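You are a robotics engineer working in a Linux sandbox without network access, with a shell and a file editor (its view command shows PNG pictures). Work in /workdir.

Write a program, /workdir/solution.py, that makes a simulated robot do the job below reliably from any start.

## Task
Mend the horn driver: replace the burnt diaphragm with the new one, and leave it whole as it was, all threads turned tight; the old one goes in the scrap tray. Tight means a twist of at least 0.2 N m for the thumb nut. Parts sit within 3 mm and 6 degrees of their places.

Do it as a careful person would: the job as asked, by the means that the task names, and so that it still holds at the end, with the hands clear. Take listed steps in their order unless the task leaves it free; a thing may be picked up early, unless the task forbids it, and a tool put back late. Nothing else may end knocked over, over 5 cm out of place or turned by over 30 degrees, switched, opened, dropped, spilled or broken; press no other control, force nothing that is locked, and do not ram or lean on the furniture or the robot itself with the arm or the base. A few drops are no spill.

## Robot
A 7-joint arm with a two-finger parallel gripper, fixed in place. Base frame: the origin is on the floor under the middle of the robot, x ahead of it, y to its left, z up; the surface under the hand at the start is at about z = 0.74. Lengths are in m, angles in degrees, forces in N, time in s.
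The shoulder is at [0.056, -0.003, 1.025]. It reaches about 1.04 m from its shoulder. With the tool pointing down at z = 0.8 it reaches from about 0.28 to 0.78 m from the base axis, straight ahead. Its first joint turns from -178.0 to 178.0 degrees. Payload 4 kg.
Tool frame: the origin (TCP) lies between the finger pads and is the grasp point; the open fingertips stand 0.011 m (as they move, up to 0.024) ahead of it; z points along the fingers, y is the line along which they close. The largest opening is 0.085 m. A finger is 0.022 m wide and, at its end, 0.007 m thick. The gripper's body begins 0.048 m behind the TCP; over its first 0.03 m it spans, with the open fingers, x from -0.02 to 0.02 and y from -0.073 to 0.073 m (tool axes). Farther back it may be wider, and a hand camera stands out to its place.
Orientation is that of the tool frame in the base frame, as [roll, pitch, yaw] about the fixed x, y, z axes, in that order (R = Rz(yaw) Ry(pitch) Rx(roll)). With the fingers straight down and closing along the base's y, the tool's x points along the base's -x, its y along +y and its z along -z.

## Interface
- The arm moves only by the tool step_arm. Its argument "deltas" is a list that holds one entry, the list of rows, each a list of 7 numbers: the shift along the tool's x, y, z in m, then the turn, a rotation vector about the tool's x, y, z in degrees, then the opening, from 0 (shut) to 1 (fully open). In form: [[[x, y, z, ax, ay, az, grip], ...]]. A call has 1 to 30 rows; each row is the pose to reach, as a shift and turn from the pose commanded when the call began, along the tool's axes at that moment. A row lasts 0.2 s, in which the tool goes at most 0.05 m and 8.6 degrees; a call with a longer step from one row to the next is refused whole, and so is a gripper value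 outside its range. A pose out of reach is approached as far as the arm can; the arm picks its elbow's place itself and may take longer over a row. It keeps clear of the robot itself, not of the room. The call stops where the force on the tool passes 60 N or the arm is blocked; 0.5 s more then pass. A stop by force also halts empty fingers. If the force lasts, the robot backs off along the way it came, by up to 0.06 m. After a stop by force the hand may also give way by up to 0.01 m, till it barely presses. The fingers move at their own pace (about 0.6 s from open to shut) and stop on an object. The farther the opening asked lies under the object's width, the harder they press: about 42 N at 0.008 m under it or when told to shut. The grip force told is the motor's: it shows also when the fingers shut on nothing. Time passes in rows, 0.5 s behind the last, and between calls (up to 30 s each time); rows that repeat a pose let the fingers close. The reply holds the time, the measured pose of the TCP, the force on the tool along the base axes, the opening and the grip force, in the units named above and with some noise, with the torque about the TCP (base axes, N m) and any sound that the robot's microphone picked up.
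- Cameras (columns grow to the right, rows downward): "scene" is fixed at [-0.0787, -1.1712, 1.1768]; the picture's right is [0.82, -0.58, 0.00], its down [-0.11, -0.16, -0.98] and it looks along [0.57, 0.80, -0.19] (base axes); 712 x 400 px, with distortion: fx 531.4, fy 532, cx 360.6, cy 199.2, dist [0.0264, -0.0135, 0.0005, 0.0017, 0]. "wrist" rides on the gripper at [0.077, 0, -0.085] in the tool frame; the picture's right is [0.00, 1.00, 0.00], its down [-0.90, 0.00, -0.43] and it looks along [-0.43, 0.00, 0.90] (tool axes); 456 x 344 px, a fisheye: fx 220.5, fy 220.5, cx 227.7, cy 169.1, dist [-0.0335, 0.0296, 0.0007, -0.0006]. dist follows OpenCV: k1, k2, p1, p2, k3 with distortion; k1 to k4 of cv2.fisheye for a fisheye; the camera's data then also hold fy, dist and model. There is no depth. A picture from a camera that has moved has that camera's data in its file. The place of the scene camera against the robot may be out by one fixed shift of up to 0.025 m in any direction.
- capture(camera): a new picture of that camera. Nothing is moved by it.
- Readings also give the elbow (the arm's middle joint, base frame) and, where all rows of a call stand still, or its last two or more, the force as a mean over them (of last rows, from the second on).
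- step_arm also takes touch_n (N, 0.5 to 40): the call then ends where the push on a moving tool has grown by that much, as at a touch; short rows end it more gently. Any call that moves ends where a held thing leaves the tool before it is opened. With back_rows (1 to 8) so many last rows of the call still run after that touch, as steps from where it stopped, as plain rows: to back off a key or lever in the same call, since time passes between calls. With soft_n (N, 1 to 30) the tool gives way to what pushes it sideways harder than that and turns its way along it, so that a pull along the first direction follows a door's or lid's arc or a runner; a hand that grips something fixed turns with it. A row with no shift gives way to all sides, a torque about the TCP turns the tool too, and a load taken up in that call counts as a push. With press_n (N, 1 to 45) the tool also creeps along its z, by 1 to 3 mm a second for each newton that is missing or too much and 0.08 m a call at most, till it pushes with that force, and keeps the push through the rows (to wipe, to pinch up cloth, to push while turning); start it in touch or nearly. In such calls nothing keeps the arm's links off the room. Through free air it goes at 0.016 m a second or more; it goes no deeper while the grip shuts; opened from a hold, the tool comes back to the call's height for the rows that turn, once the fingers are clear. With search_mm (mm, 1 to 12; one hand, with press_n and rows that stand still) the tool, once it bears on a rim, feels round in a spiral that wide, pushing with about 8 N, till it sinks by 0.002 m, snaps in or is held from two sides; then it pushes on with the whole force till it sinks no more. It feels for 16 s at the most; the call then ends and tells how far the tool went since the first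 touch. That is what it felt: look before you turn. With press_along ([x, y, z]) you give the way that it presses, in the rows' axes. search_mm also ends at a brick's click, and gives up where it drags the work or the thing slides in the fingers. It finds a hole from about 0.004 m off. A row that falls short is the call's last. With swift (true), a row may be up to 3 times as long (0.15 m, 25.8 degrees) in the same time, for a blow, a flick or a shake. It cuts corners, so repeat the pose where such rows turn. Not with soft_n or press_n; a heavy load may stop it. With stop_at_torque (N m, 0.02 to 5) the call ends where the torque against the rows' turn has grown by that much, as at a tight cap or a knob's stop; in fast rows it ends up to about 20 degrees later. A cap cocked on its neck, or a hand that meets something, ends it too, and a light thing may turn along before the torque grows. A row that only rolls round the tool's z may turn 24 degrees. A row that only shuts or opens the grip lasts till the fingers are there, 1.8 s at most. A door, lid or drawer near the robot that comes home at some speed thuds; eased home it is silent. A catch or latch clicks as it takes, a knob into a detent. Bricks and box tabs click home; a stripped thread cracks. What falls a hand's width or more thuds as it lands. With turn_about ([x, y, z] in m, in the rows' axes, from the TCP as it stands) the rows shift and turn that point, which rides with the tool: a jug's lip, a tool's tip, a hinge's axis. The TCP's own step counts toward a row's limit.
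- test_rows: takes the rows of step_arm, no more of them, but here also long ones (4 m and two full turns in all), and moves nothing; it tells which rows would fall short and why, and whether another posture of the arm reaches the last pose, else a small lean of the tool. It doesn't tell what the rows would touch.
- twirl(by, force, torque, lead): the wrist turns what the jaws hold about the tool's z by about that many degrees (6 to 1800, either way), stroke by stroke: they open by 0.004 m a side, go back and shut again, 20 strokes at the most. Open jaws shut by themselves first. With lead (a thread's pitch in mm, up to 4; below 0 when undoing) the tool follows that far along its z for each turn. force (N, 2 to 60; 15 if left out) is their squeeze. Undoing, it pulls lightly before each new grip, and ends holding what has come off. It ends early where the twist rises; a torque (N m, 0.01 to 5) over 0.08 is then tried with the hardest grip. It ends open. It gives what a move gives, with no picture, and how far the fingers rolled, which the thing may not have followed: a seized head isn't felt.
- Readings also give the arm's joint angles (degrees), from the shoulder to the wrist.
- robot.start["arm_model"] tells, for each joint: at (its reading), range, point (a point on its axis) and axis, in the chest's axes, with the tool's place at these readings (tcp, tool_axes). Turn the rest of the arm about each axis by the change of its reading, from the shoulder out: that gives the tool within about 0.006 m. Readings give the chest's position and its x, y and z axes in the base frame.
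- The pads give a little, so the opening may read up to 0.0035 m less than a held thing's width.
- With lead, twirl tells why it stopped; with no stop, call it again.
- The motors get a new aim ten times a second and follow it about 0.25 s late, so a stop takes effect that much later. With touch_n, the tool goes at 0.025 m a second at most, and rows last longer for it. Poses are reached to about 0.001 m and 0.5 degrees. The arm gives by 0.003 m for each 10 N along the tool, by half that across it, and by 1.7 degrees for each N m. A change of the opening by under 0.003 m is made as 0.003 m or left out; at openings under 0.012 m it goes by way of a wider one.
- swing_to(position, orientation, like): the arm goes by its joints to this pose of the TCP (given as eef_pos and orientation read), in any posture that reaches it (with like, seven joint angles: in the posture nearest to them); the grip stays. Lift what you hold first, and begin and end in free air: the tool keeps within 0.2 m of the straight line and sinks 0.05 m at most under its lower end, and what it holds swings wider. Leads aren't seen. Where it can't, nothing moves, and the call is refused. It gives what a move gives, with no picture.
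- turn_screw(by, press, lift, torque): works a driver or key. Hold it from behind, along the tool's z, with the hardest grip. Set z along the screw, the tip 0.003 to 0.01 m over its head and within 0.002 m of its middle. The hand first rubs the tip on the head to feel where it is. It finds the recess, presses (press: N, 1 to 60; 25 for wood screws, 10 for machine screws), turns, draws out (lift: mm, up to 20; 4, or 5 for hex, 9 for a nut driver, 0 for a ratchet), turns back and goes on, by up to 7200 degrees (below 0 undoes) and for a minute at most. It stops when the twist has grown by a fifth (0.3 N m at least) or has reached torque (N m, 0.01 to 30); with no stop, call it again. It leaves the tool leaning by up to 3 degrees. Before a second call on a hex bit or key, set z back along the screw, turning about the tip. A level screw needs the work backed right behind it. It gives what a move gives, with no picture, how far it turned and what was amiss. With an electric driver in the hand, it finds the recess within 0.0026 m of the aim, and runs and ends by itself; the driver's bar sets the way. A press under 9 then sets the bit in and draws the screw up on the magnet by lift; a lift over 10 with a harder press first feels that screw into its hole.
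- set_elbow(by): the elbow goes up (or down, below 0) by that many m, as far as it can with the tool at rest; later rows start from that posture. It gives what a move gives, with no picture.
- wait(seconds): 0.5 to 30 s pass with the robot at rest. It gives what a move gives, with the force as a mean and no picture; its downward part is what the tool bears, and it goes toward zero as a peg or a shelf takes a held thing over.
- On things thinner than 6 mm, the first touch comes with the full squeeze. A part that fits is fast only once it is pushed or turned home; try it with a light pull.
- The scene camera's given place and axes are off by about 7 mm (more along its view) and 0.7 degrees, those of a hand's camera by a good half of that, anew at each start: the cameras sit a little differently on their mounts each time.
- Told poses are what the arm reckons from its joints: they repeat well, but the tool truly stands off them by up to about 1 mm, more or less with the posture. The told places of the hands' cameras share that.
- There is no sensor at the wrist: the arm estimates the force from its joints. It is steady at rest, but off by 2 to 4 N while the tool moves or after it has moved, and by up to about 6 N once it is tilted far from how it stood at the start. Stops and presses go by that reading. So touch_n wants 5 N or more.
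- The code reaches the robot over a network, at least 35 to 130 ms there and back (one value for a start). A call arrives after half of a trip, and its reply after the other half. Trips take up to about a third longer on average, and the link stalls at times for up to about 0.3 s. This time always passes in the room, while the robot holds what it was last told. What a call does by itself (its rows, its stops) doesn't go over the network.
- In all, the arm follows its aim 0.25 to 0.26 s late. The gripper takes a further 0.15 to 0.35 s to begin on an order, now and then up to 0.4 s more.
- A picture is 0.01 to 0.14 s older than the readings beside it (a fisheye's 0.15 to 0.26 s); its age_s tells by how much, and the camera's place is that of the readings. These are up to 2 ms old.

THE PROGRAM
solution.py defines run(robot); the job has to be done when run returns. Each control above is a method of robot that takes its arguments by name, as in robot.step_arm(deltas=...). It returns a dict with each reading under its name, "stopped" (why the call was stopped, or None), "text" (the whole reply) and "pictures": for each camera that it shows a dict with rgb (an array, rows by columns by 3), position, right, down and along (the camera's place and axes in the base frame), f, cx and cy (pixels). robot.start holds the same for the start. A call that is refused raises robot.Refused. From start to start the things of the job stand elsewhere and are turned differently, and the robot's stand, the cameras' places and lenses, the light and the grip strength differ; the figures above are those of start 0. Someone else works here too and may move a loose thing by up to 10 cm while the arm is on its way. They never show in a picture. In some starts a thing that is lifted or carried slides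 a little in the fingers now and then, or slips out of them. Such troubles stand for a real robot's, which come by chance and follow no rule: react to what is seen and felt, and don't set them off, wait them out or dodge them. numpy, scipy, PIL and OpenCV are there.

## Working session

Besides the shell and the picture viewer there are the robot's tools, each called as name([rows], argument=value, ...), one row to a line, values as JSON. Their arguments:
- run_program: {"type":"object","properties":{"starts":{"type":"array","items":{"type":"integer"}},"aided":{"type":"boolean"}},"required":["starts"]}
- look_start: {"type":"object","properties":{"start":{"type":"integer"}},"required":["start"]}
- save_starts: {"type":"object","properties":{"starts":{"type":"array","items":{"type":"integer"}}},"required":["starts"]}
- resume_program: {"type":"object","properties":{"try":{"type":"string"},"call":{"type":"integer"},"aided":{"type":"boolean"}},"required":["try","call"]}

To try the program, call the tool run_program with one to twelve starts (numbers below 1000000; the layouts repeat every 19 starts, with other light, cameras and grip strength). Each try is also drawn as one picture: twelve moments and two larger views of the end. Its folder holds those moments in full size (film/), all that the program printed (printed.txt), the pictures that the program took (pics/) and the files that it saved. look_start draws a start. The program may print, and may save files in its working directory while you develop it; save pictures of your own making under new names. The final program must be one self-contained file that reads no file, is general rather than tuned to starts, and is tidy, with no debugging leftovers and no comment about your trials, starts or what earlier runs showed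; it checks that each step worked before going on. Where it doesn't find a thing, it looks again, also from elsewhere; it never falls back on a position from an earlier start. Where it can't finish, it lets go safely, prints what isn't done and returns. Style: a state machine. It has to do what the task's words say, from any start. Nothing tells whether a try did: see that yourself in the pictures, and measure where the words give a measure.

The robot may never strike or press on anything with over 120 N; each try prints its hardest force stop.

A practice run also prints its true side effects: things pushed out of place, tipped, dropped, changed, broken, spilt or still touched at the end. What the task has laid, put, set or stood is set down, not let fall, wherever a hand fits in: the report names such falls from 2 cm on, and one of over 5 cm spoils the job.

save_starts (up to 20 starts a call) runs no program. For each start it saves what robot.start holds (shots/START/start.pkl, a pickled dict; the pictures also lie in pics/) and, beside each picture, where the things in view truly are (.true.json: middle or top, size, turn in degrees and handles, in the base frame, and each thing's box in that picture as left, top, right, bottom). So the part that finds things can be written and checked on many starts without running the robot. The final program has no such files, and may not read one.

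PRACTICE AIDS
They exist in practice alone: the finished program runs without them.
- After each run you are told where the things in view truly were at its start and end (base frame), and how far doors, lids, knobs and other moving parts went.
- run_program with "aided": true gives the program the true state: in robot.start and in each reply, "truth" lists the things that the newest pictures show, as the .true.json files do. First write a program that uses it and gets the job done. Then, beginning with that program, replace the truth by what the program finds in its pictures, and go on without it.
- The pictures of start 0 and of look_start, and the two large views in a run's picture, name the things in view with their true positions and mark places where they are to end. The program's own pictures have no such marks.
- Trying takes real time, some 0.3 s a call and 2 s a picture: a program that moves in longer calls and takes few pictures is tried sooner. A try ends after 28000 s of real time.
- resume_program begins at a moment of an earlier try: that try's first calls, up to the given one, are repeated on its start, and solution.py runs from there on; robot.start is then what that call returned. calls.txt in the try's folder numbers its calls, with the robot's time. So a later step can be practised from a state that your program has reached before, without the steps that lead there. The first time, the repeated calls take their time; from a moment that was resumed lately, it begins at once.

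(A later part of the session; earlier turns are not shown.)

```bash
cd /workdir; python dev/stat.py 019 | cut -c1-220 | tail -30; grep -h "stroke torques" runs/019_*/out.txt | head -14; grep -h -A1 "RECHECK" runs/019_start11[24]/out.txt | cut -c1-330 | head -20
```

```text
start123 | SET_DOWN THUMB NUT (HAND) | INJECTED DROP thumb nut [637.8  33.9 907.2] from driver 90.5 gripping False
start123 | SET_DOWN THUMB NUT (HAND) | SETBACK the thumb nut has slipped out | at [637.8  33.9 907.2] [157.7  -0.1  -0.3] [-22.9, 57.6, -64.2, 67.7, 50.4, 82.0, 123.3]
start123 |  | SEARCH THUMB NUT (LOST) call 115 t 399 real 1079
start123 | SEARCH THUMB NUT (LOST) | p26 study 0.78 err [-1.1  0.2 -0.6] tilt 0.0/0 hint [634.  26.] cpu 10
start123 | FIT BACK COVER (HAND) | >> 281 step_arm {'the tool went since the first touch': [-0.0009, -0.0004, -0.0057]} stopped in row 3: it sank and bears again, or is held from two sides; the commanded pose is now the 
start123 | SET_DOWN THUMB NUT (HAND) | >> 294 step_arm {'heard': 'thud'} None [29.1, 47.9, -0.9, 76.0, 8.2, 57.3, -103.0]
start123 | SET_DOWN THUMB NUT (HAND) | INJECTED DROP thumb nut [570.5 251.5 824.9] from driver 138.9 gripping False
start123 | SET_DOWN THUMB NUT (HAND) | SETBACK the thumb nut has slipped out | at [570.5 251.5 824.9] [-68.3  -5.8  -2.4] [28.9, 47.8, -1.0, 76.1, 8.3, 57.2, -102.5]
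start123 |  | SEARCH THUMB NUT (LOST) call 296 t 716 real 1778
start123 | SEARCH THUMB NUT (LOST) | p86 study 0.65 err [-1.2  0.3 -1.7] tilt 71.5/72 hint [560. 244.] cpu 10
start123 |  | SEARCH THUMB NUT (LOST) call 321 t 780 real 1933
start123 | SEARCH THUMB NUT (LOST) | p94 study 0.78 err [-1.   0.5 -0.6] tilt 0.0/0 hint [536. 236.] cpu 9
start123 | FIT THUMB NUT (HAND) | >> 346 step_arm {'the tool went since the first touch': [-0.0001, -0.0003, -0.0006]} stopped in row 3: it sank and bears again, or is held from two sides; the commanded pose is now the m
start123 | SCREW THUMB NUT (LOOSE) | SETBACK the thumb nut is not where it was | at [615.7 182.2 906.5] [17.  -0.1  0.3] [-5.2, 55.3, -55.9, 65.4, 43.7, 79.8, -27.8]
start123 |  | SEARCH THUMB NUT (LOST) call 374 t 950 real 2460
start123 | SEARCH THUMB NUT (LOST) | p105 study 0.70 err [-0.8 -0.  -0.2] tilt 0.9/0 hint [606. 178.] cpu 11
start123 | SCREW THUMB NUT (LOOSE) | SETBACK the thumb nut is not where it was | at [615.1 181.1 902.7] [177.8   0.1   0.1] [-10.1, 67.3, -82.3, 66.1, 66.0, 92.4, 122.9]
start123 |  | SEARCH THUMB NUT (LOST) call 386 t 979 real 2520
start123 | SEARCH THUMB NUT (LOST) | p110 study 0.66 err [-1.1 -0.  -0.5] tilt 1.2/0 hint [606. 178.] cpu 10
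start123 | SCREW THUMB NUT (LOOSE) | SETBACK the thumb nut is not where it was | at [616.4 182.4 907.7] [17.5  0.  -0.1] [33.5, 45.9, 31.9, 67.9, -23.5, 72.2, 15.0]
start123 |  | SEARCH THUMB NUT (LOST) call 407 t 1039 real 2614
start123 | SEARCH THUMB NUT (LOST) | p116 study 0.63 err [-1.4 -0.  -1. ] tilt 0.4/0 hint [606. 180.] cpu 11
start123 | FIT THUMB NUT (HAND) | >> 479 step_arm {'heard': 'thud'} None [-7.0, 51.4, -29.3, 56.7, 17.3, 75.7, -99.7]
start123 | FIT THUMB NUT (HAND) | INJECTED DROP thumb nut [670.7  84.6 913. ] from driver 60.3 gripping False
start123 | FIT THUMB NUT (HAND) | SETBACK the thumb nut has slipped out | at [670.7  84.6 913. ] [-83.8   5.8   0.5] [-7.0, 51.3, -29.2, 56.8, 17.2, 75.6, -100.1]
start123 |  | SEARCH THUMB NUT (LOST) call 481 t 1254 real 3022
start123 | SEARCH THUMB NUT (LOST) | p133 study 0.66 err [-1.   0.6 -1.2] tilt 69.3/71 hint [644.   8.] cpu 11
start123 |  | SEARCH THUMB NUT (LOST) call 505 t 1322 real 3133
start123 | SEARCH THUMB NUT (LOST) | p141 study 0.82 err [-0.8  1.3  0.6] tilt 1.2/0 hint [596. -52.] cpu 9
start123 |  | END 588 1549.2 3625 left 3
    stroke torques [0.18, 0.19, 0.18, 0.26, 0.16, 0.21, 0.3]
    stroke torques [0.17, 0.25, 0.12, 0.09, 0.19, 0.23, 0.09]
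    stroke torques [0.11, 0.2, 0.21, 0.12, 0.25, 0.21, 0.36]
    stroke torques [-0.03, -0.04, -0.14, 0.0, -0.13, -0.11, -0.1]
    stroke torques [-0.05, 0.0, -0.11, -0.05, -0.17, -0.08, -0.11]
    stroke torques [-0.07, -0.05, 0.0, -0.01, 0.01, -0.07, 0.25]
    stroke torques [0.03, -0.05, 0.06, 0.07, -0.15, 0.05, 0.27]
    stroke torques [-0.12, 0.07, -0.01, -0.12, -0.03, -0.01, 0.13]
    stroke torques [-0.18, -0.12, -0.01, -0.04, 0.04, -0.06, 0.32]
    stroke torques [-0.05, -0.1, 0.03, -0.03, 0.02, -0.01, 0.05]
    stroke torques [0.06, -0.07, 0.06, 0.07, 0.04, 0.02, 0.37]
    stroke torques [-0.05, 0.06, -0.02, -0.08, 0.08, 0.12, 0.32]
    stroke torques [-0.1, 0.03, 0.04, -0.03, 0.0, -0.04, 0.14]
    stroke torques [0.06, 0.0, 0.03, 0.15, 0.03, 0.02, -0.03]
  RECHECK before [([0.65, 0.051], 144.0), ([0.561, 0.105], -101.0), ([0.558, 0.001], 8.0)]
    >> 618 twirl {'fingers rolled': 2.0, 'strokes': 2} the twist at the wrist rose to the torque asked for [-13.8, 45.2, -45.5, 86.1, 34.3, 63.4, -30.8]
--
  RECHECK after [([0.65, 0.051], 144.0), ([0.561, 0.105], -101.0), ([0.558, 0.001], 8.0)]
    p171 fit_driver 0.61 err [-1.1  0.9 -0.5] yaw 0.0 
--
  RECHECK before [([0.65, 0.051], 144.0), ([0.561, 0.105], -101.0), ([0.558, 0.001], 8.0)]
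    >> 628 twirl {'fingers rolled': 0.0, 'strokes': 2} the twist at the wrist rose to the torque asked for [-25.5, 43.1, -44.0, 89.3, 32.9, 61.2, -26.7]
--
  RECHECK after [([0.65, 0.051], 144.0), ([0.561, 0.105], -101.0), ([0.558, 0.001], 7.0)]
    p174 fit_driver 0.59 err [-1.9  0.3 -0.5] yaw -0.0 
--
  RECHECK before [([0.65, 0.051], 144.0), ([0.561, 0.105], -101.0), ([0.558, 0.001], 7.0)]
    >> 638 twirl {'fingers rolled': 2.0, 'strokes': 2} the twist at the wrist rose to the torque asked for [-13.5, 52.5, -40.4, 67.0, 32.7, 71.5, -24.6]
--
  RECHECK after [([0.65, 0.051], 144.0), ([0.561, 0.105], -101.0), ([0.558, 0.001], 7.0)]
INSPECT THUMB NUT (LOOSE) call 641 t 1612 real 3784
--
  RECHECK before [([0.66, -0.026], -16.0), ([0.605, 0.063], -54.0), ([0.556, -0.029], -21.0)]
    >> 609 twirl {'fingers rolled': 1.0, 'strokes': 2} the twist at the wrist rose to the torque asked for [-19.2, 51.8, -52.0, 77.4, 41.1, 70.2, -29.7]
```

```bash
cd /workdir; echo == 113; sed -n '9,60p' runs/019_start113/out.txt | cut -c1-170; echo == 121; tail -48 runs/019_start121/out.txt | cut -c1-170
```

```text
== 113
UNSCREW THUMB NUT (SEAT) call 28 t 64 real 177
    p11 fit_driver 0.67 err [ 0.6 -0.2  0.2] yaw 0.3 
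    p11 fit_on_stud 0.67 err [-0.4 -0.9  0.3] tilt 0.0/0 rise 0.1 
    p12 fit_held 0.55 err [ 0.9 -0.   0.6] tilt 0.1/0 hold [-1.1 -0.1 33.4] open 24.8 
SET_DOWN THUMB NUT (HAND) call 49 t 169 real 492
    >> 51 step_arm {'heard': 'thud'} None [-3.3, 61.9, -70.6, 63.6, 56.5, 86.7, 125.2]
  INJECTED DROP thumb nut [607.3 227.8 906.5] from driver 82.4 gripping False
  SETBACK the thumb nut has slipped out | at [607.3 227.8 906.5] [179.7   0.1  -0.2] [-3.3, 61.9, -70.6, 63.7, 56.5, 86.6, 125.2] 
SEARCH THUMB NUT (LOST) call 53 t 176 real 503
    p16 study 0.40 err [10.9  7.8  5.1] tilt 91.6/90 hint [608. 234.] cpu 9
    p19 study 0.20 err [192.7  20.4  -5.8] tilt 180.0/90 hint [778. 252.] cpu 12
    p23 study 0.27 err [251.3 126.1  -5.8] tilt 0.0/90 hint [818. 346.] cpu 8
    p26 study 0.32 err [231.9 117.   -1.8] tilt 26.5/90 hint [788. 306.] cpu 7
    p30 study 0.30 err [ 209.8  111.  -107.5] tilt 54.0/0 hint [828. 200.] cpu 9
    p33 study 0.06 err [ 15.8  27.  -40.8] tilt 0.0/0 hint [686. 118.] cpu 12
    p37 study 0.06 err [  1.8   0.9 -40.8] tilt 180.0/0 hint [580. 138.] cpu 12
    p40 study 0.06 err [ -93.4 -247.1  -96.8] tilt 0.0/0 hint [ 472. -120.] cpu 9
    p44 study 0.16 err [192.9  16.1  -5.8] tilt 0.0/90 hint [774. 212.] cpu 10
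    p47 study 0.41 err [-7.9 -8.7  4. ] tilt 74.9/90 hint [574. 182.] cpu 12
    p51 study 0.07 err [  0.8   1.9 -40.8] tilt 180.0/0 hint [576.  96.] cpu 11
    p54 study 0.05 err [ 15.2 -22.9 -40.8] tilt 180.0/0 hint [586.  60.] cpu 9
  SETBACK the thumb nut is not to be found | at [586.5  60.7 918.7] [-73.4   0.1  -0.2] [0.3, 36.5, -10.4, 79.9, 6.8, 64.1, -85.1] 
SEARCH THUMB NUT (LOST) call 143 t 454 real 1004
    p58 study 0.38 err [9.1 5.5 4.5] tilt 95.8/90 hint [612. 228.] cpu 13
    p61 study 0.29 err [207.5  58.1  -7.4] tilt 92.6/90 hint [778. 252.] cpu 7
    p65 study 0.27 err [251.2 127.   -5.8] tilt 0.0/90 hint [816. 348.] cpu 7
    p68 study 0.31 err [233.5 117.5  -1.6] tilt 140.6/90 hint [790. 310.] cpu 9
    p72 study 0.26 err [ 201.6  104.7 -104.8] tilt 0.0/0 hint [828. 200.] cpu 7
    p75 study 0.04 err [ 13.7  28.9 -40.8] tilt 0.0/0 hint [686. 118.] cpu 9
    p79 study 0.06 err [0.5 0.2 6.2] tilt 180.0/0 hint [582. 138.] cpu 11
    p82 study 0.05 err [ -91.8 -247.1  -96.8] tilt 0.0/0 hint [ 472. -120.] cpu 8
    p86 study 0.16 err [192.3  16.   -5.8] tilt 0.0/90 hint [774. 212.] cpu 11
    p89 study 0.42 err [-7.6 -7.2  6.4] tilt 76.1/90 hint [576. 184.] cpu 12
    p93 study 0.07 err [ 21.7  -8.  -40.8] tilt 0.0/0 hint [576.  96.] cpu 12
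    p96 study 0.05 err [ 10.1 -15.1 -40.8] tilt 180.0/0 hint [588.  58.] cpu 8
  SETBACK the thumb nut is not to be found | at [588.2  58.  918.2] [-74.8   0.1   0. ] [-15.7, 42.5, -40.4, 78.6, 27.9, 69.0, -102.0] 
GIVE_UP THUMB NUT (LOST) call 233 t 735 real 1508
WITHDRAW THUMB NUT (LOST) call 233 t 735 real 1508
END 234 744.4 1517 left 16 the thumb nut is not to be found
== 121
  SETBACK the thumb nut is not where it was | at [563.2 235.1 941.3] [ 68.2 -18.6   7.4] [19.5, 55.2, -34.8, 48.4, 36.1, 101.3, 23.5] 
SEARCH THUMB NUT (LOST) call 431 t 996 real 2315
    p133 study 0.68 err [-0.3  0.2  0.3] tilt 18.1/20 hint [542. 210.] cpu 11
LOCATE THUMB NUT (ASTRAY) call 441 t 1013 real 2363
    grasp w 25.0 open 39.0 rest 0 at [555.3 215.8 885.2] tw -130 [-17.4   5. ] cpu 0
    p134 fit_driver 0.66 err [-0.   1.2 -0. ] yaw -0.3 
    p134 fit_on_stud 0.29 err [-1.3 -3.  -4.6] tilt 0.0/20 rise 3.4 
  SETBACK the thumb nut is not where it was | at [560.1 233.5 941.5] [-106.3  -17.5    5.1] [33.3, 48.1, 4.0, 54.8, 9.4, 90.5, -137.6] 
SEARCH THUMB NUT (LOST) call 443 t 1026 real 2379
    p138 study 0.66 err [-0.1  0.4 -0.4] tilt 18.3/20 hint [534. 208.] cpu 11
LOCATE THUMB NUT (ASTRAY) call 454 t 1047 real 2446
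    grasp w 25.0 open 39.0 rest 0 at [556.1 215.9 884.5] tw 45 [-17.1   6.6] cpu 0
    p139 fit_driver 0.61 err [ 0.5 -0.  -0. ] yaw 0.7 
    p139 fit_on_stud 0.40 err [-1.7 -4.6 -5.3] tilt 0.0/20 rise 2.7 
SCREW THUMB NUT (LOOSE) call 456 t 1060 real 2464
    p140 fit_driver 0.65 err [ 1.6 -0.1 -0. ] yaw -0.1 
    p140 fit_on_stud 0.24 err [ 0.2 -4.4  0.3] tilt 0.0/20 rise 8.4 
  SETBACK the thumb nut is not where it was | at [552.4 205.  906. ] [182.6   0.    0. ] [-8.8, 54.8, -67.5, 78.8, 50.4, 78.7, 123.9] 
SEARCH THUMB NUT (LOST) call 458 t 1065 real 2473
    p144 study 0.61 err [-0.5  0.9 -0.9] tilt 17.6/20 hint [542. 212.] cpu 11
LOCATE THUMB NUT (ASTRAY) call 469 t 1085 real 2521
    grasp w 25.0 open 39.0 rest 0 at [555.4 216.2 884. ] tw 47 [-16.6   6. ] cpu 0
    p145 fit_driver 0.61 err [ 0.2  0.5 -0. ] yaw 0.7 
    p145 fit_on_stud 0.45 err [-2.1 -4.1 -5.6] tilt 0.0/20 rise 2.4 
SCREW THUMB NUT (LOOSE) call 471 t 1100 real 2540
    p146 fit_driver 0.65 err [ 0.6  0.8 -0. ] yaw -0.2 
    p146 fit_on_stud 0.24 err [-0.7 -3.4 -0.1] tilt 0.0/20 rise 7.9 
  SETBACK the thumb nut is not where it was | at [552.  205.6 905.5] [182.6   0.   -0.1] [-8.8, 55.0, -67.7, 78.9, 50.7, 78.8, 123.7] 
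SEARCH THUMB NUT (LOST) call 473 t 1105 real 2548
    p150 study 0.67 err [-0.1  0.6 -0.2] tilt 17.8/20 hint [542. 210.] cpu 10
LOCATE THUMB NUT (ASTRAY) call 484 t 1125 real 2596
    grasp w 25.0 open 39.0 rest 0 at [555.  216.2 884.7] tw -125 [-17.5   3.5] cpu 0
    p151 fit_driver 0.68 err [-0.  1. -0.] yaw -0.0 
    p151 fit_on_stud 0.22 err [-1.5 -3.2 -4.3] tilt 0.0/20 rise 3.7 
  SETBACK the thumb nut is not where it was | at [558.3 234.4 941.7] [-101.   -17.5    3.4] [34.1, 46.7, 4.3, 57.5, 10.0, 88.0, -133.3] 
SEARCH THUMB NUT (LOST) call 486 t 1138 real 2607
    p155 study 0.73 err [-0.1  0.3  0. ] tilt 19.2/20 hint [542. 210.] cpu 10
LOCATE THUMB NUT (ASTRAY) call 497 t 1158 real 2648
    grasp w 25.0 open 39.0 rest 0 at [555.6 216.3 884.8] tw 50 [-18.4   5.4] cpu 0
    p156 fit_driver 0.62 err [ 0.3 -0.8 -0. ] yaw 0.7 
    p156 fit_on_stud 0.45 err [-2.  -5.3 -4.7] tilt 0.0/20 rise 3.3 
SCREW THUMB NUT (LOOSE) call 499 t 1171 real 2658
    p157 fit_driver 0.63 err [ 0.4  1.1 -0. ] yaw -0.2 
    p157 fit_on_stud 0.25 err [-0.9 -3.1 -0.2] tilt 0.0/20 rise 7.8 
  SETBACK the thumb nut is not where it was | at [551.6 204.8 905.8] [182.8  -0.2  -0.1] [-8.4, 54.1, -66.1, 79.0, 49.5, 78.0, 124.5] 
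GIVE_UP THUMB NUT (LOST) call 501 t 1176 real 2664
WITHDRAW THUMB NUT (LOST) call 501 t 1176 real 2664
END 502 1177.7 2666 left 3 the thumb nut is not where it was
```

```bash
cd /workdir; echo == 121; grep -n "" runs/019_start121/out.txt | sed -n '/FIT BACK COVER/,$p' | head -75 | cut -c1-200; echo == 123; grep -n "" runs/019_start123/out.txt | grep -B14 -A32 "call 374" | cut -c1-170
```

```text
== 121
208:FIT BACK COVER (HAND) call 359 t 834 real 1908
209:    p104 fit_held 0.65 err [0.3 0.5 1. ] tilt 0.3/0 yaw -0.3 hold [-0.6  0.4 28. ] open 54.1 
210:    p104 fit_driver 0.65 err [ 0.5  0.9 -0. ] yaw 0.2 
211:    touch 0.4 lateral [ 0.2 -0.3] at [572.7 150.5 867. ] tw 30 [0.3 0.2] [-6.3, 47.3, -41.6, 81.6, 32.5, 63.6, 5.3]
212:    p105 fit_driver 0.70 err [ 0.4  1.  -0. ] yaw 0.5 
213:    p105 fit_lying 0.70 err [ 0.5  0.6 -0. ] tilt 0.0/0 yaw 0.3 
214:LOCATE THUMB NUT (BENCH) call 366 t 848 real 1944
215:    grasp w 25.0 open 39.0 rest 0 at [523.8 308.5 780.8] tw 16 [-0.  0.] cpu 0
216:    p106 fit_lying 0.72 err [-0.   0.1 -0. ] tilt 0.0/0 
217:TAKE THUMB NUT (BENCH) call 368 t 852 real 1952
218:    p107 fit_lying 0.57 err [-0.7  0.5 -0. ] tilt 0.0/0 
219:    shut to 25.5 force 35.3
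220:    p108 fit_held 0.52 err [-1.6 -0.3 -0.3] tilt 0.1/0 hold [-1.   0.1 32.2] open 25.5 
221:FIT THUMB NUT (HAND) call 374 t 858 real 1971
222:  INJECTED DROP thumb nut [552.8 207.1 906.4] from driver 60.4 gripping False
223:  SETBACK the thumb nut has slipped out | at [552.8 207.1 906.4] [49.9 -0.   0.1] [-0.2, 44.8, -43.3, 78.6, 31.1, 68.9, 4.0] 
224:SEARCH THUMB NUT (LOST) call 378 t 865 real 1988
225:    p112 study 0.66 err [-0.7  0.8 -1.4] tilt 18.0/20 hint [542. 210.] cpu 11
226:LOCATE THUMB NUT (ASTRAY) call 388 t 881 real 2044
227:    grasp w 25.0 open 39.0 rest 0 at [555.2 216.3 883.5] tw -133 [-17.1   5.9] cpu 0
228:    p113 fit_driver 0.67 err [ 0.   0.9 -0. ] yaw -0.2 
229:    p113 fit_on_stud 0.26 err [-1.3 -3.3 -4.1] tilt 0.0/20 rise 3.9 
230:  SETBACK the thumb nut is not where it was | at [561.3 233.7 940.2] [-109.   -17.1    5.5] [32.1, 48.5, 1.7, 54.1, 10.5, 91.1, -140.9] 
231:SEARCH THUMB NUT (LOST) call 390 t 894 real 2072
232:    p117 study 0.66 err [ 0.  -0.1 -0.6] tilt 18.2/20 hint [542. 208.] cpu 9
233:LOCATE THUMB NUT (ASTRAY) call 401 t 915 real 2147
234:    grasp w 25.0 open 39.0 rest 0 at [555.9 215.4 884.3] tw 48 [-17.2   5.8] cpu 0
235:    p118 fit_driver 0.62 err [ 0.6  0.3 -0. ] yaw 0.7 
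236:    p118 fit_on_stud 0.43 err [-1.6 -4.2 -5.4] tilt 0.0/20 rise 2.6 
237:SCREW THUMB NUT (LOOSE) call 403 t 927 real 2172
238:    p119 fit_driver 0.64 err [ 0.8  0.6 -0. ] yaw -0.3 
239:    p119 fit_on_stud 0.24 err [-0.4 -3.5  0.2] tilt 0.0/20 rise 8.2 
240:  SETBACK the thumb nut is not where it was | at [552.3 205.3 905.4] [182.6  -0.1  -0. ] [-9.1, 55.7, -69.0, 78.7, 51.7, 79.7, 123.1] 
241:SEARCH THUMB NUT (LOST) call 405 t 932 real 2182
242:    p123 study 0.68 err [-0.4 -0.2 -1. ] tilt 19.6/20 hint [542. 210.] cpu 7
243:LOCATE THUMB NUT (ASTRAY) call 416 t 953 real 2231
244:    grasp w 25.0 open 39.0 rest 0 at [555.7 215.7 883.7] tw -133 [-18.4   6.6] cpu 0
245:    p124 fit_driver 0.69 err [ 0.2  0.5 -0. ] yaw 0.0 
246:    p124 fit_on_stud 0.18 err [-1.4 -3.8 -1.7] tilt 0.0/20 rise 6.3 
247:  SETBACK the thumb nut is not where it was | at [562.2 234.6 939.8] [-109.7  -18.3    6.8] [33.4, 50.2, 4.8, 51.1, 8.7, 93.9, -140.1] 
248:SEARCH THUMB NUT (LOST) call 418 t 964 real 2243
249:    p128 study 0.70 err [-0.4  0.2 -0.1] tilt 20.1/20 hint [542. 208.] cpu 8
250:LOCATE THUMB NUT (ASTRAY) call 429 t 984 real 2290
251:    grasp w 25.0 open 39.0 rest 0 at [556.  216.2 884.5] tw 45 [-18.7   7.5] cpu 0
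252:    p129 fit_driver 0.63 err [ 0.6 -0.1 -0. ] yaw 0.7 
253:    p129 fit_on_stud 0.37 err [-1.6 -4.6 -4.9] tilt 0.0/20 rise 3.1 
254:  SETBACK the thumb nut is not where it was | at [563.2 235.1 941.3] [ 68.2 -18.6   7.4] [19.5, 55.2, -34.8, 48.4, 36.1, 101.3, 23.5] 
255:SEARCH THUMB NUT (LOST) call 431 t 996 real 2315
256:    p133 study 0.68 err [-0.3  0.2  0.3] tilt 18.1/20 hint [542. 210.] cpu 11
257:LOCATE THUMB NUT (ASTRAY) call 441 t 1013 real 2363
258:    grasp w 25.0 open 39.0 rest 0 at [555.3 215.8 885.2] tw -130 [-17.4   5. ] cpu 0
259:    p134 fit_driver 0.66 err [-0.   1.2 -0. ] yaw -0.3 
260:    p134 fit_on_stud 0.29 err [-1.3 -3.  -4.6] tilt 0.0/20 rise 3.4 
261:  SETBACK the thumb nut is not where it was | at [560.1 233.5 941.5] [-106.3  -17.5    5.1] [33.3, 48.1, 4.0, 54.8, 9.4, 90.5, -137.6] 
262:SEARCH THUMB NUT (LOST) call 443 t 1026 real 2379
263:    p138 study 0.66 err [-0.1  0.4 -0.4] tilt 18.3/20 hint [534. 208.] cpu 11
264:LOCATE THUMB NUT (ASTRAY) call 454 t 1047 real 2446
265:    grasp w 25.0 open 39.0 rest 0 at [556.1 215.9 884.5] tw 45 [-17.1   6.6] cpu 0
266:    p139 fit_driver 0.61 err [ 0.5 -0.  -0. ] yaw 0.7 
267:    p139 fit_on_stud 0.40 err [-1.7 -4.6 -5.3] tilt 0.0/20 rise 2.7 
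268:SCREW THUMB NUT (LOOSE) call 456 t 1060 real 2464
269:    p140 fit_driver 0.65 err [ 1.6 -0.1 -0. ] yaw -0.1 
270:    p140 fit_on_stud 0.24 err [ 0.2 -4.4  0.3] tilt 0.0/20 rise 8.4 
271:  SETBACK the thumb nut is not where it was | at [552.4 205.  906. ] [182.6   0.    0. ] [-8.8, 54.8, -67.5, 78.8, 50.4, 78.7, 123.9] 
272:SEARCH THUMB NUT (LOST) call 458 t 1065 real 2473
273:    p144 study 0.61 err [-0.5  0.9 -0.9] tilt 17.6/20 hint [542. 212.] cpu 11
274:LOCATE THUMB NUT (ASTRAY) call 469 t 1085 real 2521
275:    grasp w 25.0 open 39.0 rest 0 at [555.4 216.2 884. ] tw 47 [-16.6   6. ] cpu 0
276:    p145 fit_driver 0.61 err [ 0.2  0.5 -0. ] yaw 0.7 
277:    p145 fit_on_stud 0.45 err [-2.1 -4.1 -5.6] tilt 0.0/20 rise 2.4 
278:SCREW THUMB NUT (LOOSE) call 471 t 1100 real 2540
279:    p146 fit_driver 0.65 err [ 0.6  0.8 -0. ] yaw -0.2 
280:    p146 fit_on_stud 0.24 err [-0.7 -3.4 -0.1] tilt 0.0/20 rise 7.9 
281:  SETBACK the thumb nut is not where it was | at [552.  205.6 905.5] [182.6   0.   -0.1] [-8.8, 55.0, -67.7, 78.9, 50.7, 78.8, 123.7] 
282:SEARCH THUMB NUT (LOST) call 473 t 1105 real 2548
== 123
200:    p98 fit_held 0.47 err [-1.   0.6 -1.1] tilt 0.1/0 hold [-0.6 -0.3 33.4] open 25.7 
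201:    p98 fit_driver 0.63 err [-0.7 -0.9 -0.6] yaw -0.4 
202:    touch 6.9 lateral [-0.1  0.8] at [616.2 180.9 883.8] tw -101 [0.1 0. ] [28.5, 45.5, 21.6, 69.2, -16.8, 68.2, -90.0]
203:    >> 346 step_arm {'the tool went since the first touch': [-0.0001, -0.0003, -0.0006]} stopped in row 3: it sank and bears again, or is held from two sides; the com
204:    p99 fit_driver 0.55 err [-2.2 -1.1 -0.6] yaw -0.0 
205:    p99 fit_on_stud 0.42 err [-2.4 -0.6 -0.9] tilt 0.0/0 rise 5.7 
206:SCREW THUMB NUT (LOOSE) call 349 t 840 real 2133
207:    p100 fit_driver 0.63 err [-1.3 -2.1 -0.6] yaw -0.7 
208:    p100 fit_on_stud 0.48 err [-1.  -1.4 -0.9] tilt 0.0/0 rise 5.7 
209:    stroke torques [-0.08, -0.02, -0.1, 0.0, -0.02, 0.02, 0.07]
210:    >> 371 twirl {'fingers rolled': 1.0, 'strokes': 2} the twist at the wrist rose to the torque asked for [-5.5, 57.4, -55.4, 67.9, 45.4, 76.4, -29.3]
211:    p101 fit_driver 0.57 err [-1.9 -1.  -0.6] yaw -0.2 
212:    p101 fit_on_stud 0.34 err [-2.1 -1.4 -2.5] tilt 0.0/0 rise -1.9 
213:  SETBACK the thumb nut is not where it was | at [615.7 182.2 906.5] [17.  -0.1  0.3] [-5.2, 55.3, -55.9, 65.4, 43.7, 79.8, -27.8] 
214:SEARCH THUMB NUT (LOST) call 374 t 950 real 2460
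215:    p105 study 0.70 err [-0.8 -0.  -0.2] tilt 0.9/0 hint [606. 178.] cpu 11
216:SCREW THUMB NUT (LOOSE) call 384 t 966 real 2501
217:    p106 fit_driver 0.61 err [-0.6 -1.2 -0.6] yaw -0.8 
218:    p106 fit_on_stud 0.36 err [-0.  -1.6 -0.4] tilt 0.0/0 rise 0.2 
219:  SETBACK the thumb nut is not where it was | at [615.1 181.1 902.7] [177.8   0.1   0.1] [-10.1, 67.3, -82.3, 66.1, 66.0, 92.4, 122.9] 
220:SEARCH THUMB NUT (LOST) call 386 t 979 real 2520
221:    p110 study 0.66 err [-1.1 -0.  -0.5] tilt 1.2/0 hint [606. 178.] cpu 10
222:SCREW THUMB NUT (LOOSE) call 397 t 999 real 2564
223:    p111 fit_driver 0.62 err [-0.9 -1.1 -0.6] yaw -0.9 
224:    p111 fit_on_stud 0.41 err [-0.2 -1.5 -0.8] tilt 0.0/0 rise -0.2 
225:    >> 404 twirl {'fingers rolled': 0.0, 'strokes': 2} the twist at the wrist rose to the torque asked for [33.6, 47.8, 31.6, 70.3, -24.7, 68.3, 16.0]
226:    p112 fit_driver 0.58 err [-1.6 -1.  -0.6] yaw -0.3 
227:    p112 fit_on_stud 0.35 err [-1.6 -1.4 -2.4] tilt 0.0/0 rise -1.8 
228:  SETBACK the thumb nut is not where it was | at [616.4 182.4 907.7] [17.5  0.  -0.1] [33.5, 45.9, 31.9, 67.9, -23.5, 72.2, 15.0] 
229:SEARCH THUMB NUT (LOST) call 407 t 1039 real 2614
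230:    p116 study 0.63 err [-1.4 -0.  -1. ] tilt 0.4/0 hint [606. 180.] cpu 11
231:SCREW THUMB NUT (LOOSE) call 417 t 1055 real 2646
232:    p117 fit_driver 0.63 err [-1.5 -0.6 -0.6] yaw -0.8 
233:    p117 fit_on_stud 0.52 err [-1.  -0.9 -1. ] tilt 0.0/0 rise -0.4 
234:    >> 424 twirl {'fingers rolled': 0.0, 'strokes': 2} the twist at the wrist rose to the torque asked for [46.9, 58.6, 67.0, 71.5, -52.8, 81.3, 32.5]
235:    p118 fit_driver 0.60 err [-1.7 -0.7 -0.6] yaw -0.6 
236:    p118 fit_on_stud 0.42 err [-1.4 -1.1 -2.1] tilt 0.0/0 rise -1.5 
237:LOCATE THUMB NUT (BENCH) call 427 t 1097 real 2705
238:    grasp w 25.0 open 39.0 rest 0 at [499.5  67.6 780.2] tw 43 [-0. -0.] cpu 0
239:    p119 fit_lying 0.75 err [-0.6  0.2 -0.6] tilt 0.0/0 
240:TAKE THUMB NUT (BENCH) call 429 t 1101 real 2712
241:    p120 fit_lying 0.53 err [-1.9  0.5 -0.6] tilt 0.0/0 
242:    shut to 25.7 force 41.7
243:    p121 fit_held 0.48 err [-1.  -0.4 -1.3] tilt 0.1/0 hold [-0.9 -0.1 33.2] open 25.7 
244:FIT THUMB NUT (HAND) call 435 t 1108 real 2725
245:    p122 fit_held 0.47 err [-1.7 -0.6 -1. ] tilt 0.2/0 hold [-1.8 -0.2 33.2] open 25.7 
246:    p122 fit_driver 0.62 err [-1.1  0.3 -0.6] yaw -0.4 
```

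```bash
cd /workdir; python dev/stat.py 019 | grep -v "INJECTED\|slipped out\|thud\|SEARCH THUMB NUT (LOST) call\|| p[0-9]* study\|twirl\|start113\|start121\|start123" | cut -c1-200; grep -n "INJECTED" runs/019_start122/out.txt
```

```text
start112 | TAKE THUMB NUT (BENCH) | SETBACK the thumb nut has moved | at [550.9 152.1 830. ] [-77.2  -5.9  -1.4] [33.3, 42.1, 20.8, 89.7, -9.9, 50.9, -88.4]
start112 | TAKE THUMB NUT (BENCH) | SETBACK the thumb nut has moved | at [ 609.  -148.9  821.4] [103.5  -0.1  -0.1] [-40.3, 59.3, -53.5, 76.0, 48.2, 67.9, 86.5]
start112 | LOCATE THUMB NUT (BENCH) | SETBACK the thumb nut is not where it was | at [ 609.2 -147.6  840.3] [133.5  -0.3  -0.1] [-41.9, 60.4, -60.0, 75.1, 52.4, 72.9, 114.2]
start112 | FIT THUMB NUT (HAND) | >> 525 step_arm {'the tool went since the first touch': [-0.0001, -0.0001, -0.0009]} None [-24.5, 41.7, -41.4, 89.1, 30.0, 60.6, 31.7]
start112 |  | END 644 1616.1 3791 left 3
start114 | SET_DOWN CLAMP RING (HAND) | >> 187 step_arm {} stopped in row 4: the held thing left the tool; the commanded pose is now the measured one [3.4, 43.2, 1.1, 71.5, -0.7, 65.6, -150.6]
start114 |  | SEARCH CLAMP RING (LOST) call 187 t 530 real 1311
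start114 | TAKE CORK GASKET (BENCH) | SETBACK the cork gasket has moved | at [451.7   6.8 801.9] [-43.7  -0.2  -0.5] [-13.4, 34.4, -20.0, 115.7, 21.2, 32.8, -65.0]
start114 | LOCATE CORK GASKET (BENCH) | SETBACK the cork gasket is not where it was | at [451.3   8.1 820.9] [-88.3   0.2   0.2] [-6.5, 30.9, -10.2, 114.5, 8.7, 35.5, -97.7]
start114 |  | SEARCH CORK GASKET (LOST) call 269 t 673 real 1583
start114 | TAKE THUMB NUT (BENCH) | SETBACK the thumb nut has moved | at [600.6 107.3 832.2] [-87.6  -5.9  -0.3] [19.4, 45.3, 9.0, 80.1, -0.6, 55.9, -100.3]
start114 | FIT THUMB NUT (HAND) | >> 527 step_arm {} stopped in row 7: the held thing left the tool; the commanded pose is now the measured one [-19.6, 51.9, -23.8, 59.9, 19.7, 72.1, -109.0]
start114 |  | END 635 1610.1 3636 left 3
start115 | TAKE THUMB NUT (BENCH) | SETBACK the thumb nut has moved | at [538.2  71.3 832.9] [-60.3  -5.4  -3.1] [5.3, 37.2, -10.3, 98.2, 17.4, 44.6, -86.1]
start115 | TAKE THUMB NUT (BENCH) | SETBACK the thumb nut has moved | at [415.4 175.9 812.5] [120.    0.1  -0. ] [-12.6, 49.4, -61.4, 113.0, 55.6, 53.8, 41.8]
start115 | LOCATE THUMB NUT (BENCH) | SETBACK the thumb nut is not where it was | at [415.4 176.9 832.6] [149.7  -0.1  -0. ] [-15.7, 52.0, -69.8, 111.8, 57.6, 61.3, 69.1]
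start115 | FIT THUMB NUT (HAND) | >> 536 step_arm {'the tool went since the first touch': [-0.0012, 0.0004, -0.008]} stopped in row 3: it sank and bears again, or is held from two sides; the commanded
start115 |  | END 637 1581.8 3600 left 3
start116 | FIT THUMB NUT (HAND) | >> 463 step_arm {'the tool went since the first touch': [-0.0011, -0.0002, -0.0073]} stopped in row 3: it sank and bears again, or is held from two sides; the command
start116 |  | END 585 1440.1 3461 left 3
start117 | TAKE BACK COVER (BENCH) | SETBACK the fingers do not get round the back cover | at [355.9 344.2 819.9] [-8.7  0.3 -0.1] [16.8, 48.7, -53.3, 101.9, 47.7, 54.7, -99.3]
start117 | LOCATE BACK COVER (BENCH) | SETBACK the back cover is not where it was | at [356.1 344.  827.7] [-38.8  -0.3  -0. ] [19.8, 45.2, -47.6, 101.1, 41.4, 53.0, -124.3]
start117 |  | SEARCH BACK COVER (LOST) call 333 t 834 real 1970
start117 | FIT BACK COVER (HAND) | >> 358 step_arm {'the tool went since the first touch': [-0.0012, 0.0001, -0.0022]} stopped in row 3: it sank and bears again, or is held from two sides; the command
start117 | FIT THUMB NUT (HAND) | >> 496 step_arm {} stopped in row 5: the held thing left the tool; the commanded pose is now the measured one [-16.2, 47.8, -33.0, 73.3, 25.9, 66.1, -73.8]
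start117 |  | END 606 1604.4 3659 left 3
start118 | TAKE FELT DAMPER (SEAT) | >> 209 step_arm {} stopped in row 1: the held thing left the tool; the commanded pose is now the measured one [-0.1, 62.1, -49.7, 54.3, 43.4, 79.0, 41.6]
start118 | FIT THUMB NUT (HAND) | >> 447 step_arm {'the tool went since the first touch': [-0.0002, -0.0001, -0.0002]} stopped in row 3: it sank and bears again, or is held from two sides; the command
start118 |  | END 550 1388.1 3263 left 3
start119 | FIT NEW DIAPHRAGM (HAND) | >> 241 step_arm {'the tool went since the first touch': [-0.0026, 0.0011, -0.0043]} stopped in row 3: it sank and bears again, or is held from two sides; the comm
start119 | FIT THUMB NUT (HAND) | >> 337 step_arm {'the tool went since the first touch': [-0.0026, 0.0012, -0.0084]} stopped in row 3: it sank and bears again, or is held from two sides; the commande
start119 | TAKE THUMB NUT (BENCH) | SETBACK the thumb nut has moved | at [552.6  82.3 833.6] [-16.6  -1.6  -5.8] [-20.1, 48.6, -52.7, 97.7, 51.7, 55.0, -69.5]
start119 | FIT THUMB NUT (HAND) | >> 461 step_arm {'the tool went since the first touch': [-0.0027, 0.0012, -0.0084]} stopped in row 3: it sank and bears again, or is held from two sides; the commande
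start119 | FIT THUMB NUT (HAND) | >> 498 step_arm {} stopped in row 5: the held thing left the tool; the commanded pose is now the measured one [-32.1, 55.1, -55.1, 70.6, 44.2, 75.5, 7.2]
start119 | FIT THUMB NUT (HAND) | >> 528 step_arm {'the tool went since the first touch': [-0.0024, -0.001, -0.0084]} stopped in row 3: it sank and bears again, or is held from two sides; the commande
start119 |  | END 588 1520.7 3823 left 3
start120 |  | END 550 1377.5 3267 left 3
start122 | TAKE THUMB NUT (ASTRAY) | SETBACK the thumb nut has moved | at [534.1  83.7 802.8] [100.6  59.   11. ] [-50.2, 88.0, -71.9, 81.0, 20.6, 65.1, 96.7]
start122 | LOCATE THUMB NUT (ASTRAY) | SETBACK the thumb nut is not where it was | at [569.8  82.6 813.4] [130.5  45.6  38.7] [-24.2, 90.8, -71.7, 36.4, 23.1, 108.5, 116.0]
start122 |  | END 584 1485.5 3522 left 3
15:  INJECTED DROP thumb nut [579.2 275.4 906.4] from driver 88.2 gripping False
25:  INJECTED DROP thumb nut [418.  283.4 905.3] from driver 92.4 gripping False
46:  INJECTED DROP thumb nut [520.3 150.3 906.5] from driver 91.3 gripping False
221:  INJECTED DROP thumb nut [572.3 276.2 913.6] from driver 82.8 gripping False
```

```bash
cd /workdir && ls && wc -l src/*.py && cat build.sh && ls runs | tail -30
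```

```text
__pycache__
bm
build.sh
dev
pics
runs
shots
solution.py
src
src_017
start0
  201 src/a_geometry.py
   82 src/b_parts.py
  210 src/c_vision.py
  143 src/d_chart.py
  139 src/e_arm.py
  382 src/f_bench.py
  188 src/g_find.py
  477 src/h_job.py
 1822 total
#!/bin/bash
# usage: build.sh final | build.sh [extra]
cd /workdir
if [ "$1" = final ]; then cat src/[a-h]_*.py > solution.py
else cat src/[a-h]_*.py dev/harness.py $(for x in "$@"; do echo dev/x_$x.py; done) > solution.py; fi
python -m py_compile solution.py && wc -l solution.py
017_start34
017_start59
017_start60
017_start62
017_start64
017_start65
018_start100
018_start101
018_start102
018_start103
018_start104
018_start105
018_start106
018_start107
018_start108
018_start109
018_start110
018_start111
019_start112
019_start113
019_start114
019_start115
019_start116
019_start117
019_start118
019_start119
019_start120
019_start121
019_start122
019_start123
```

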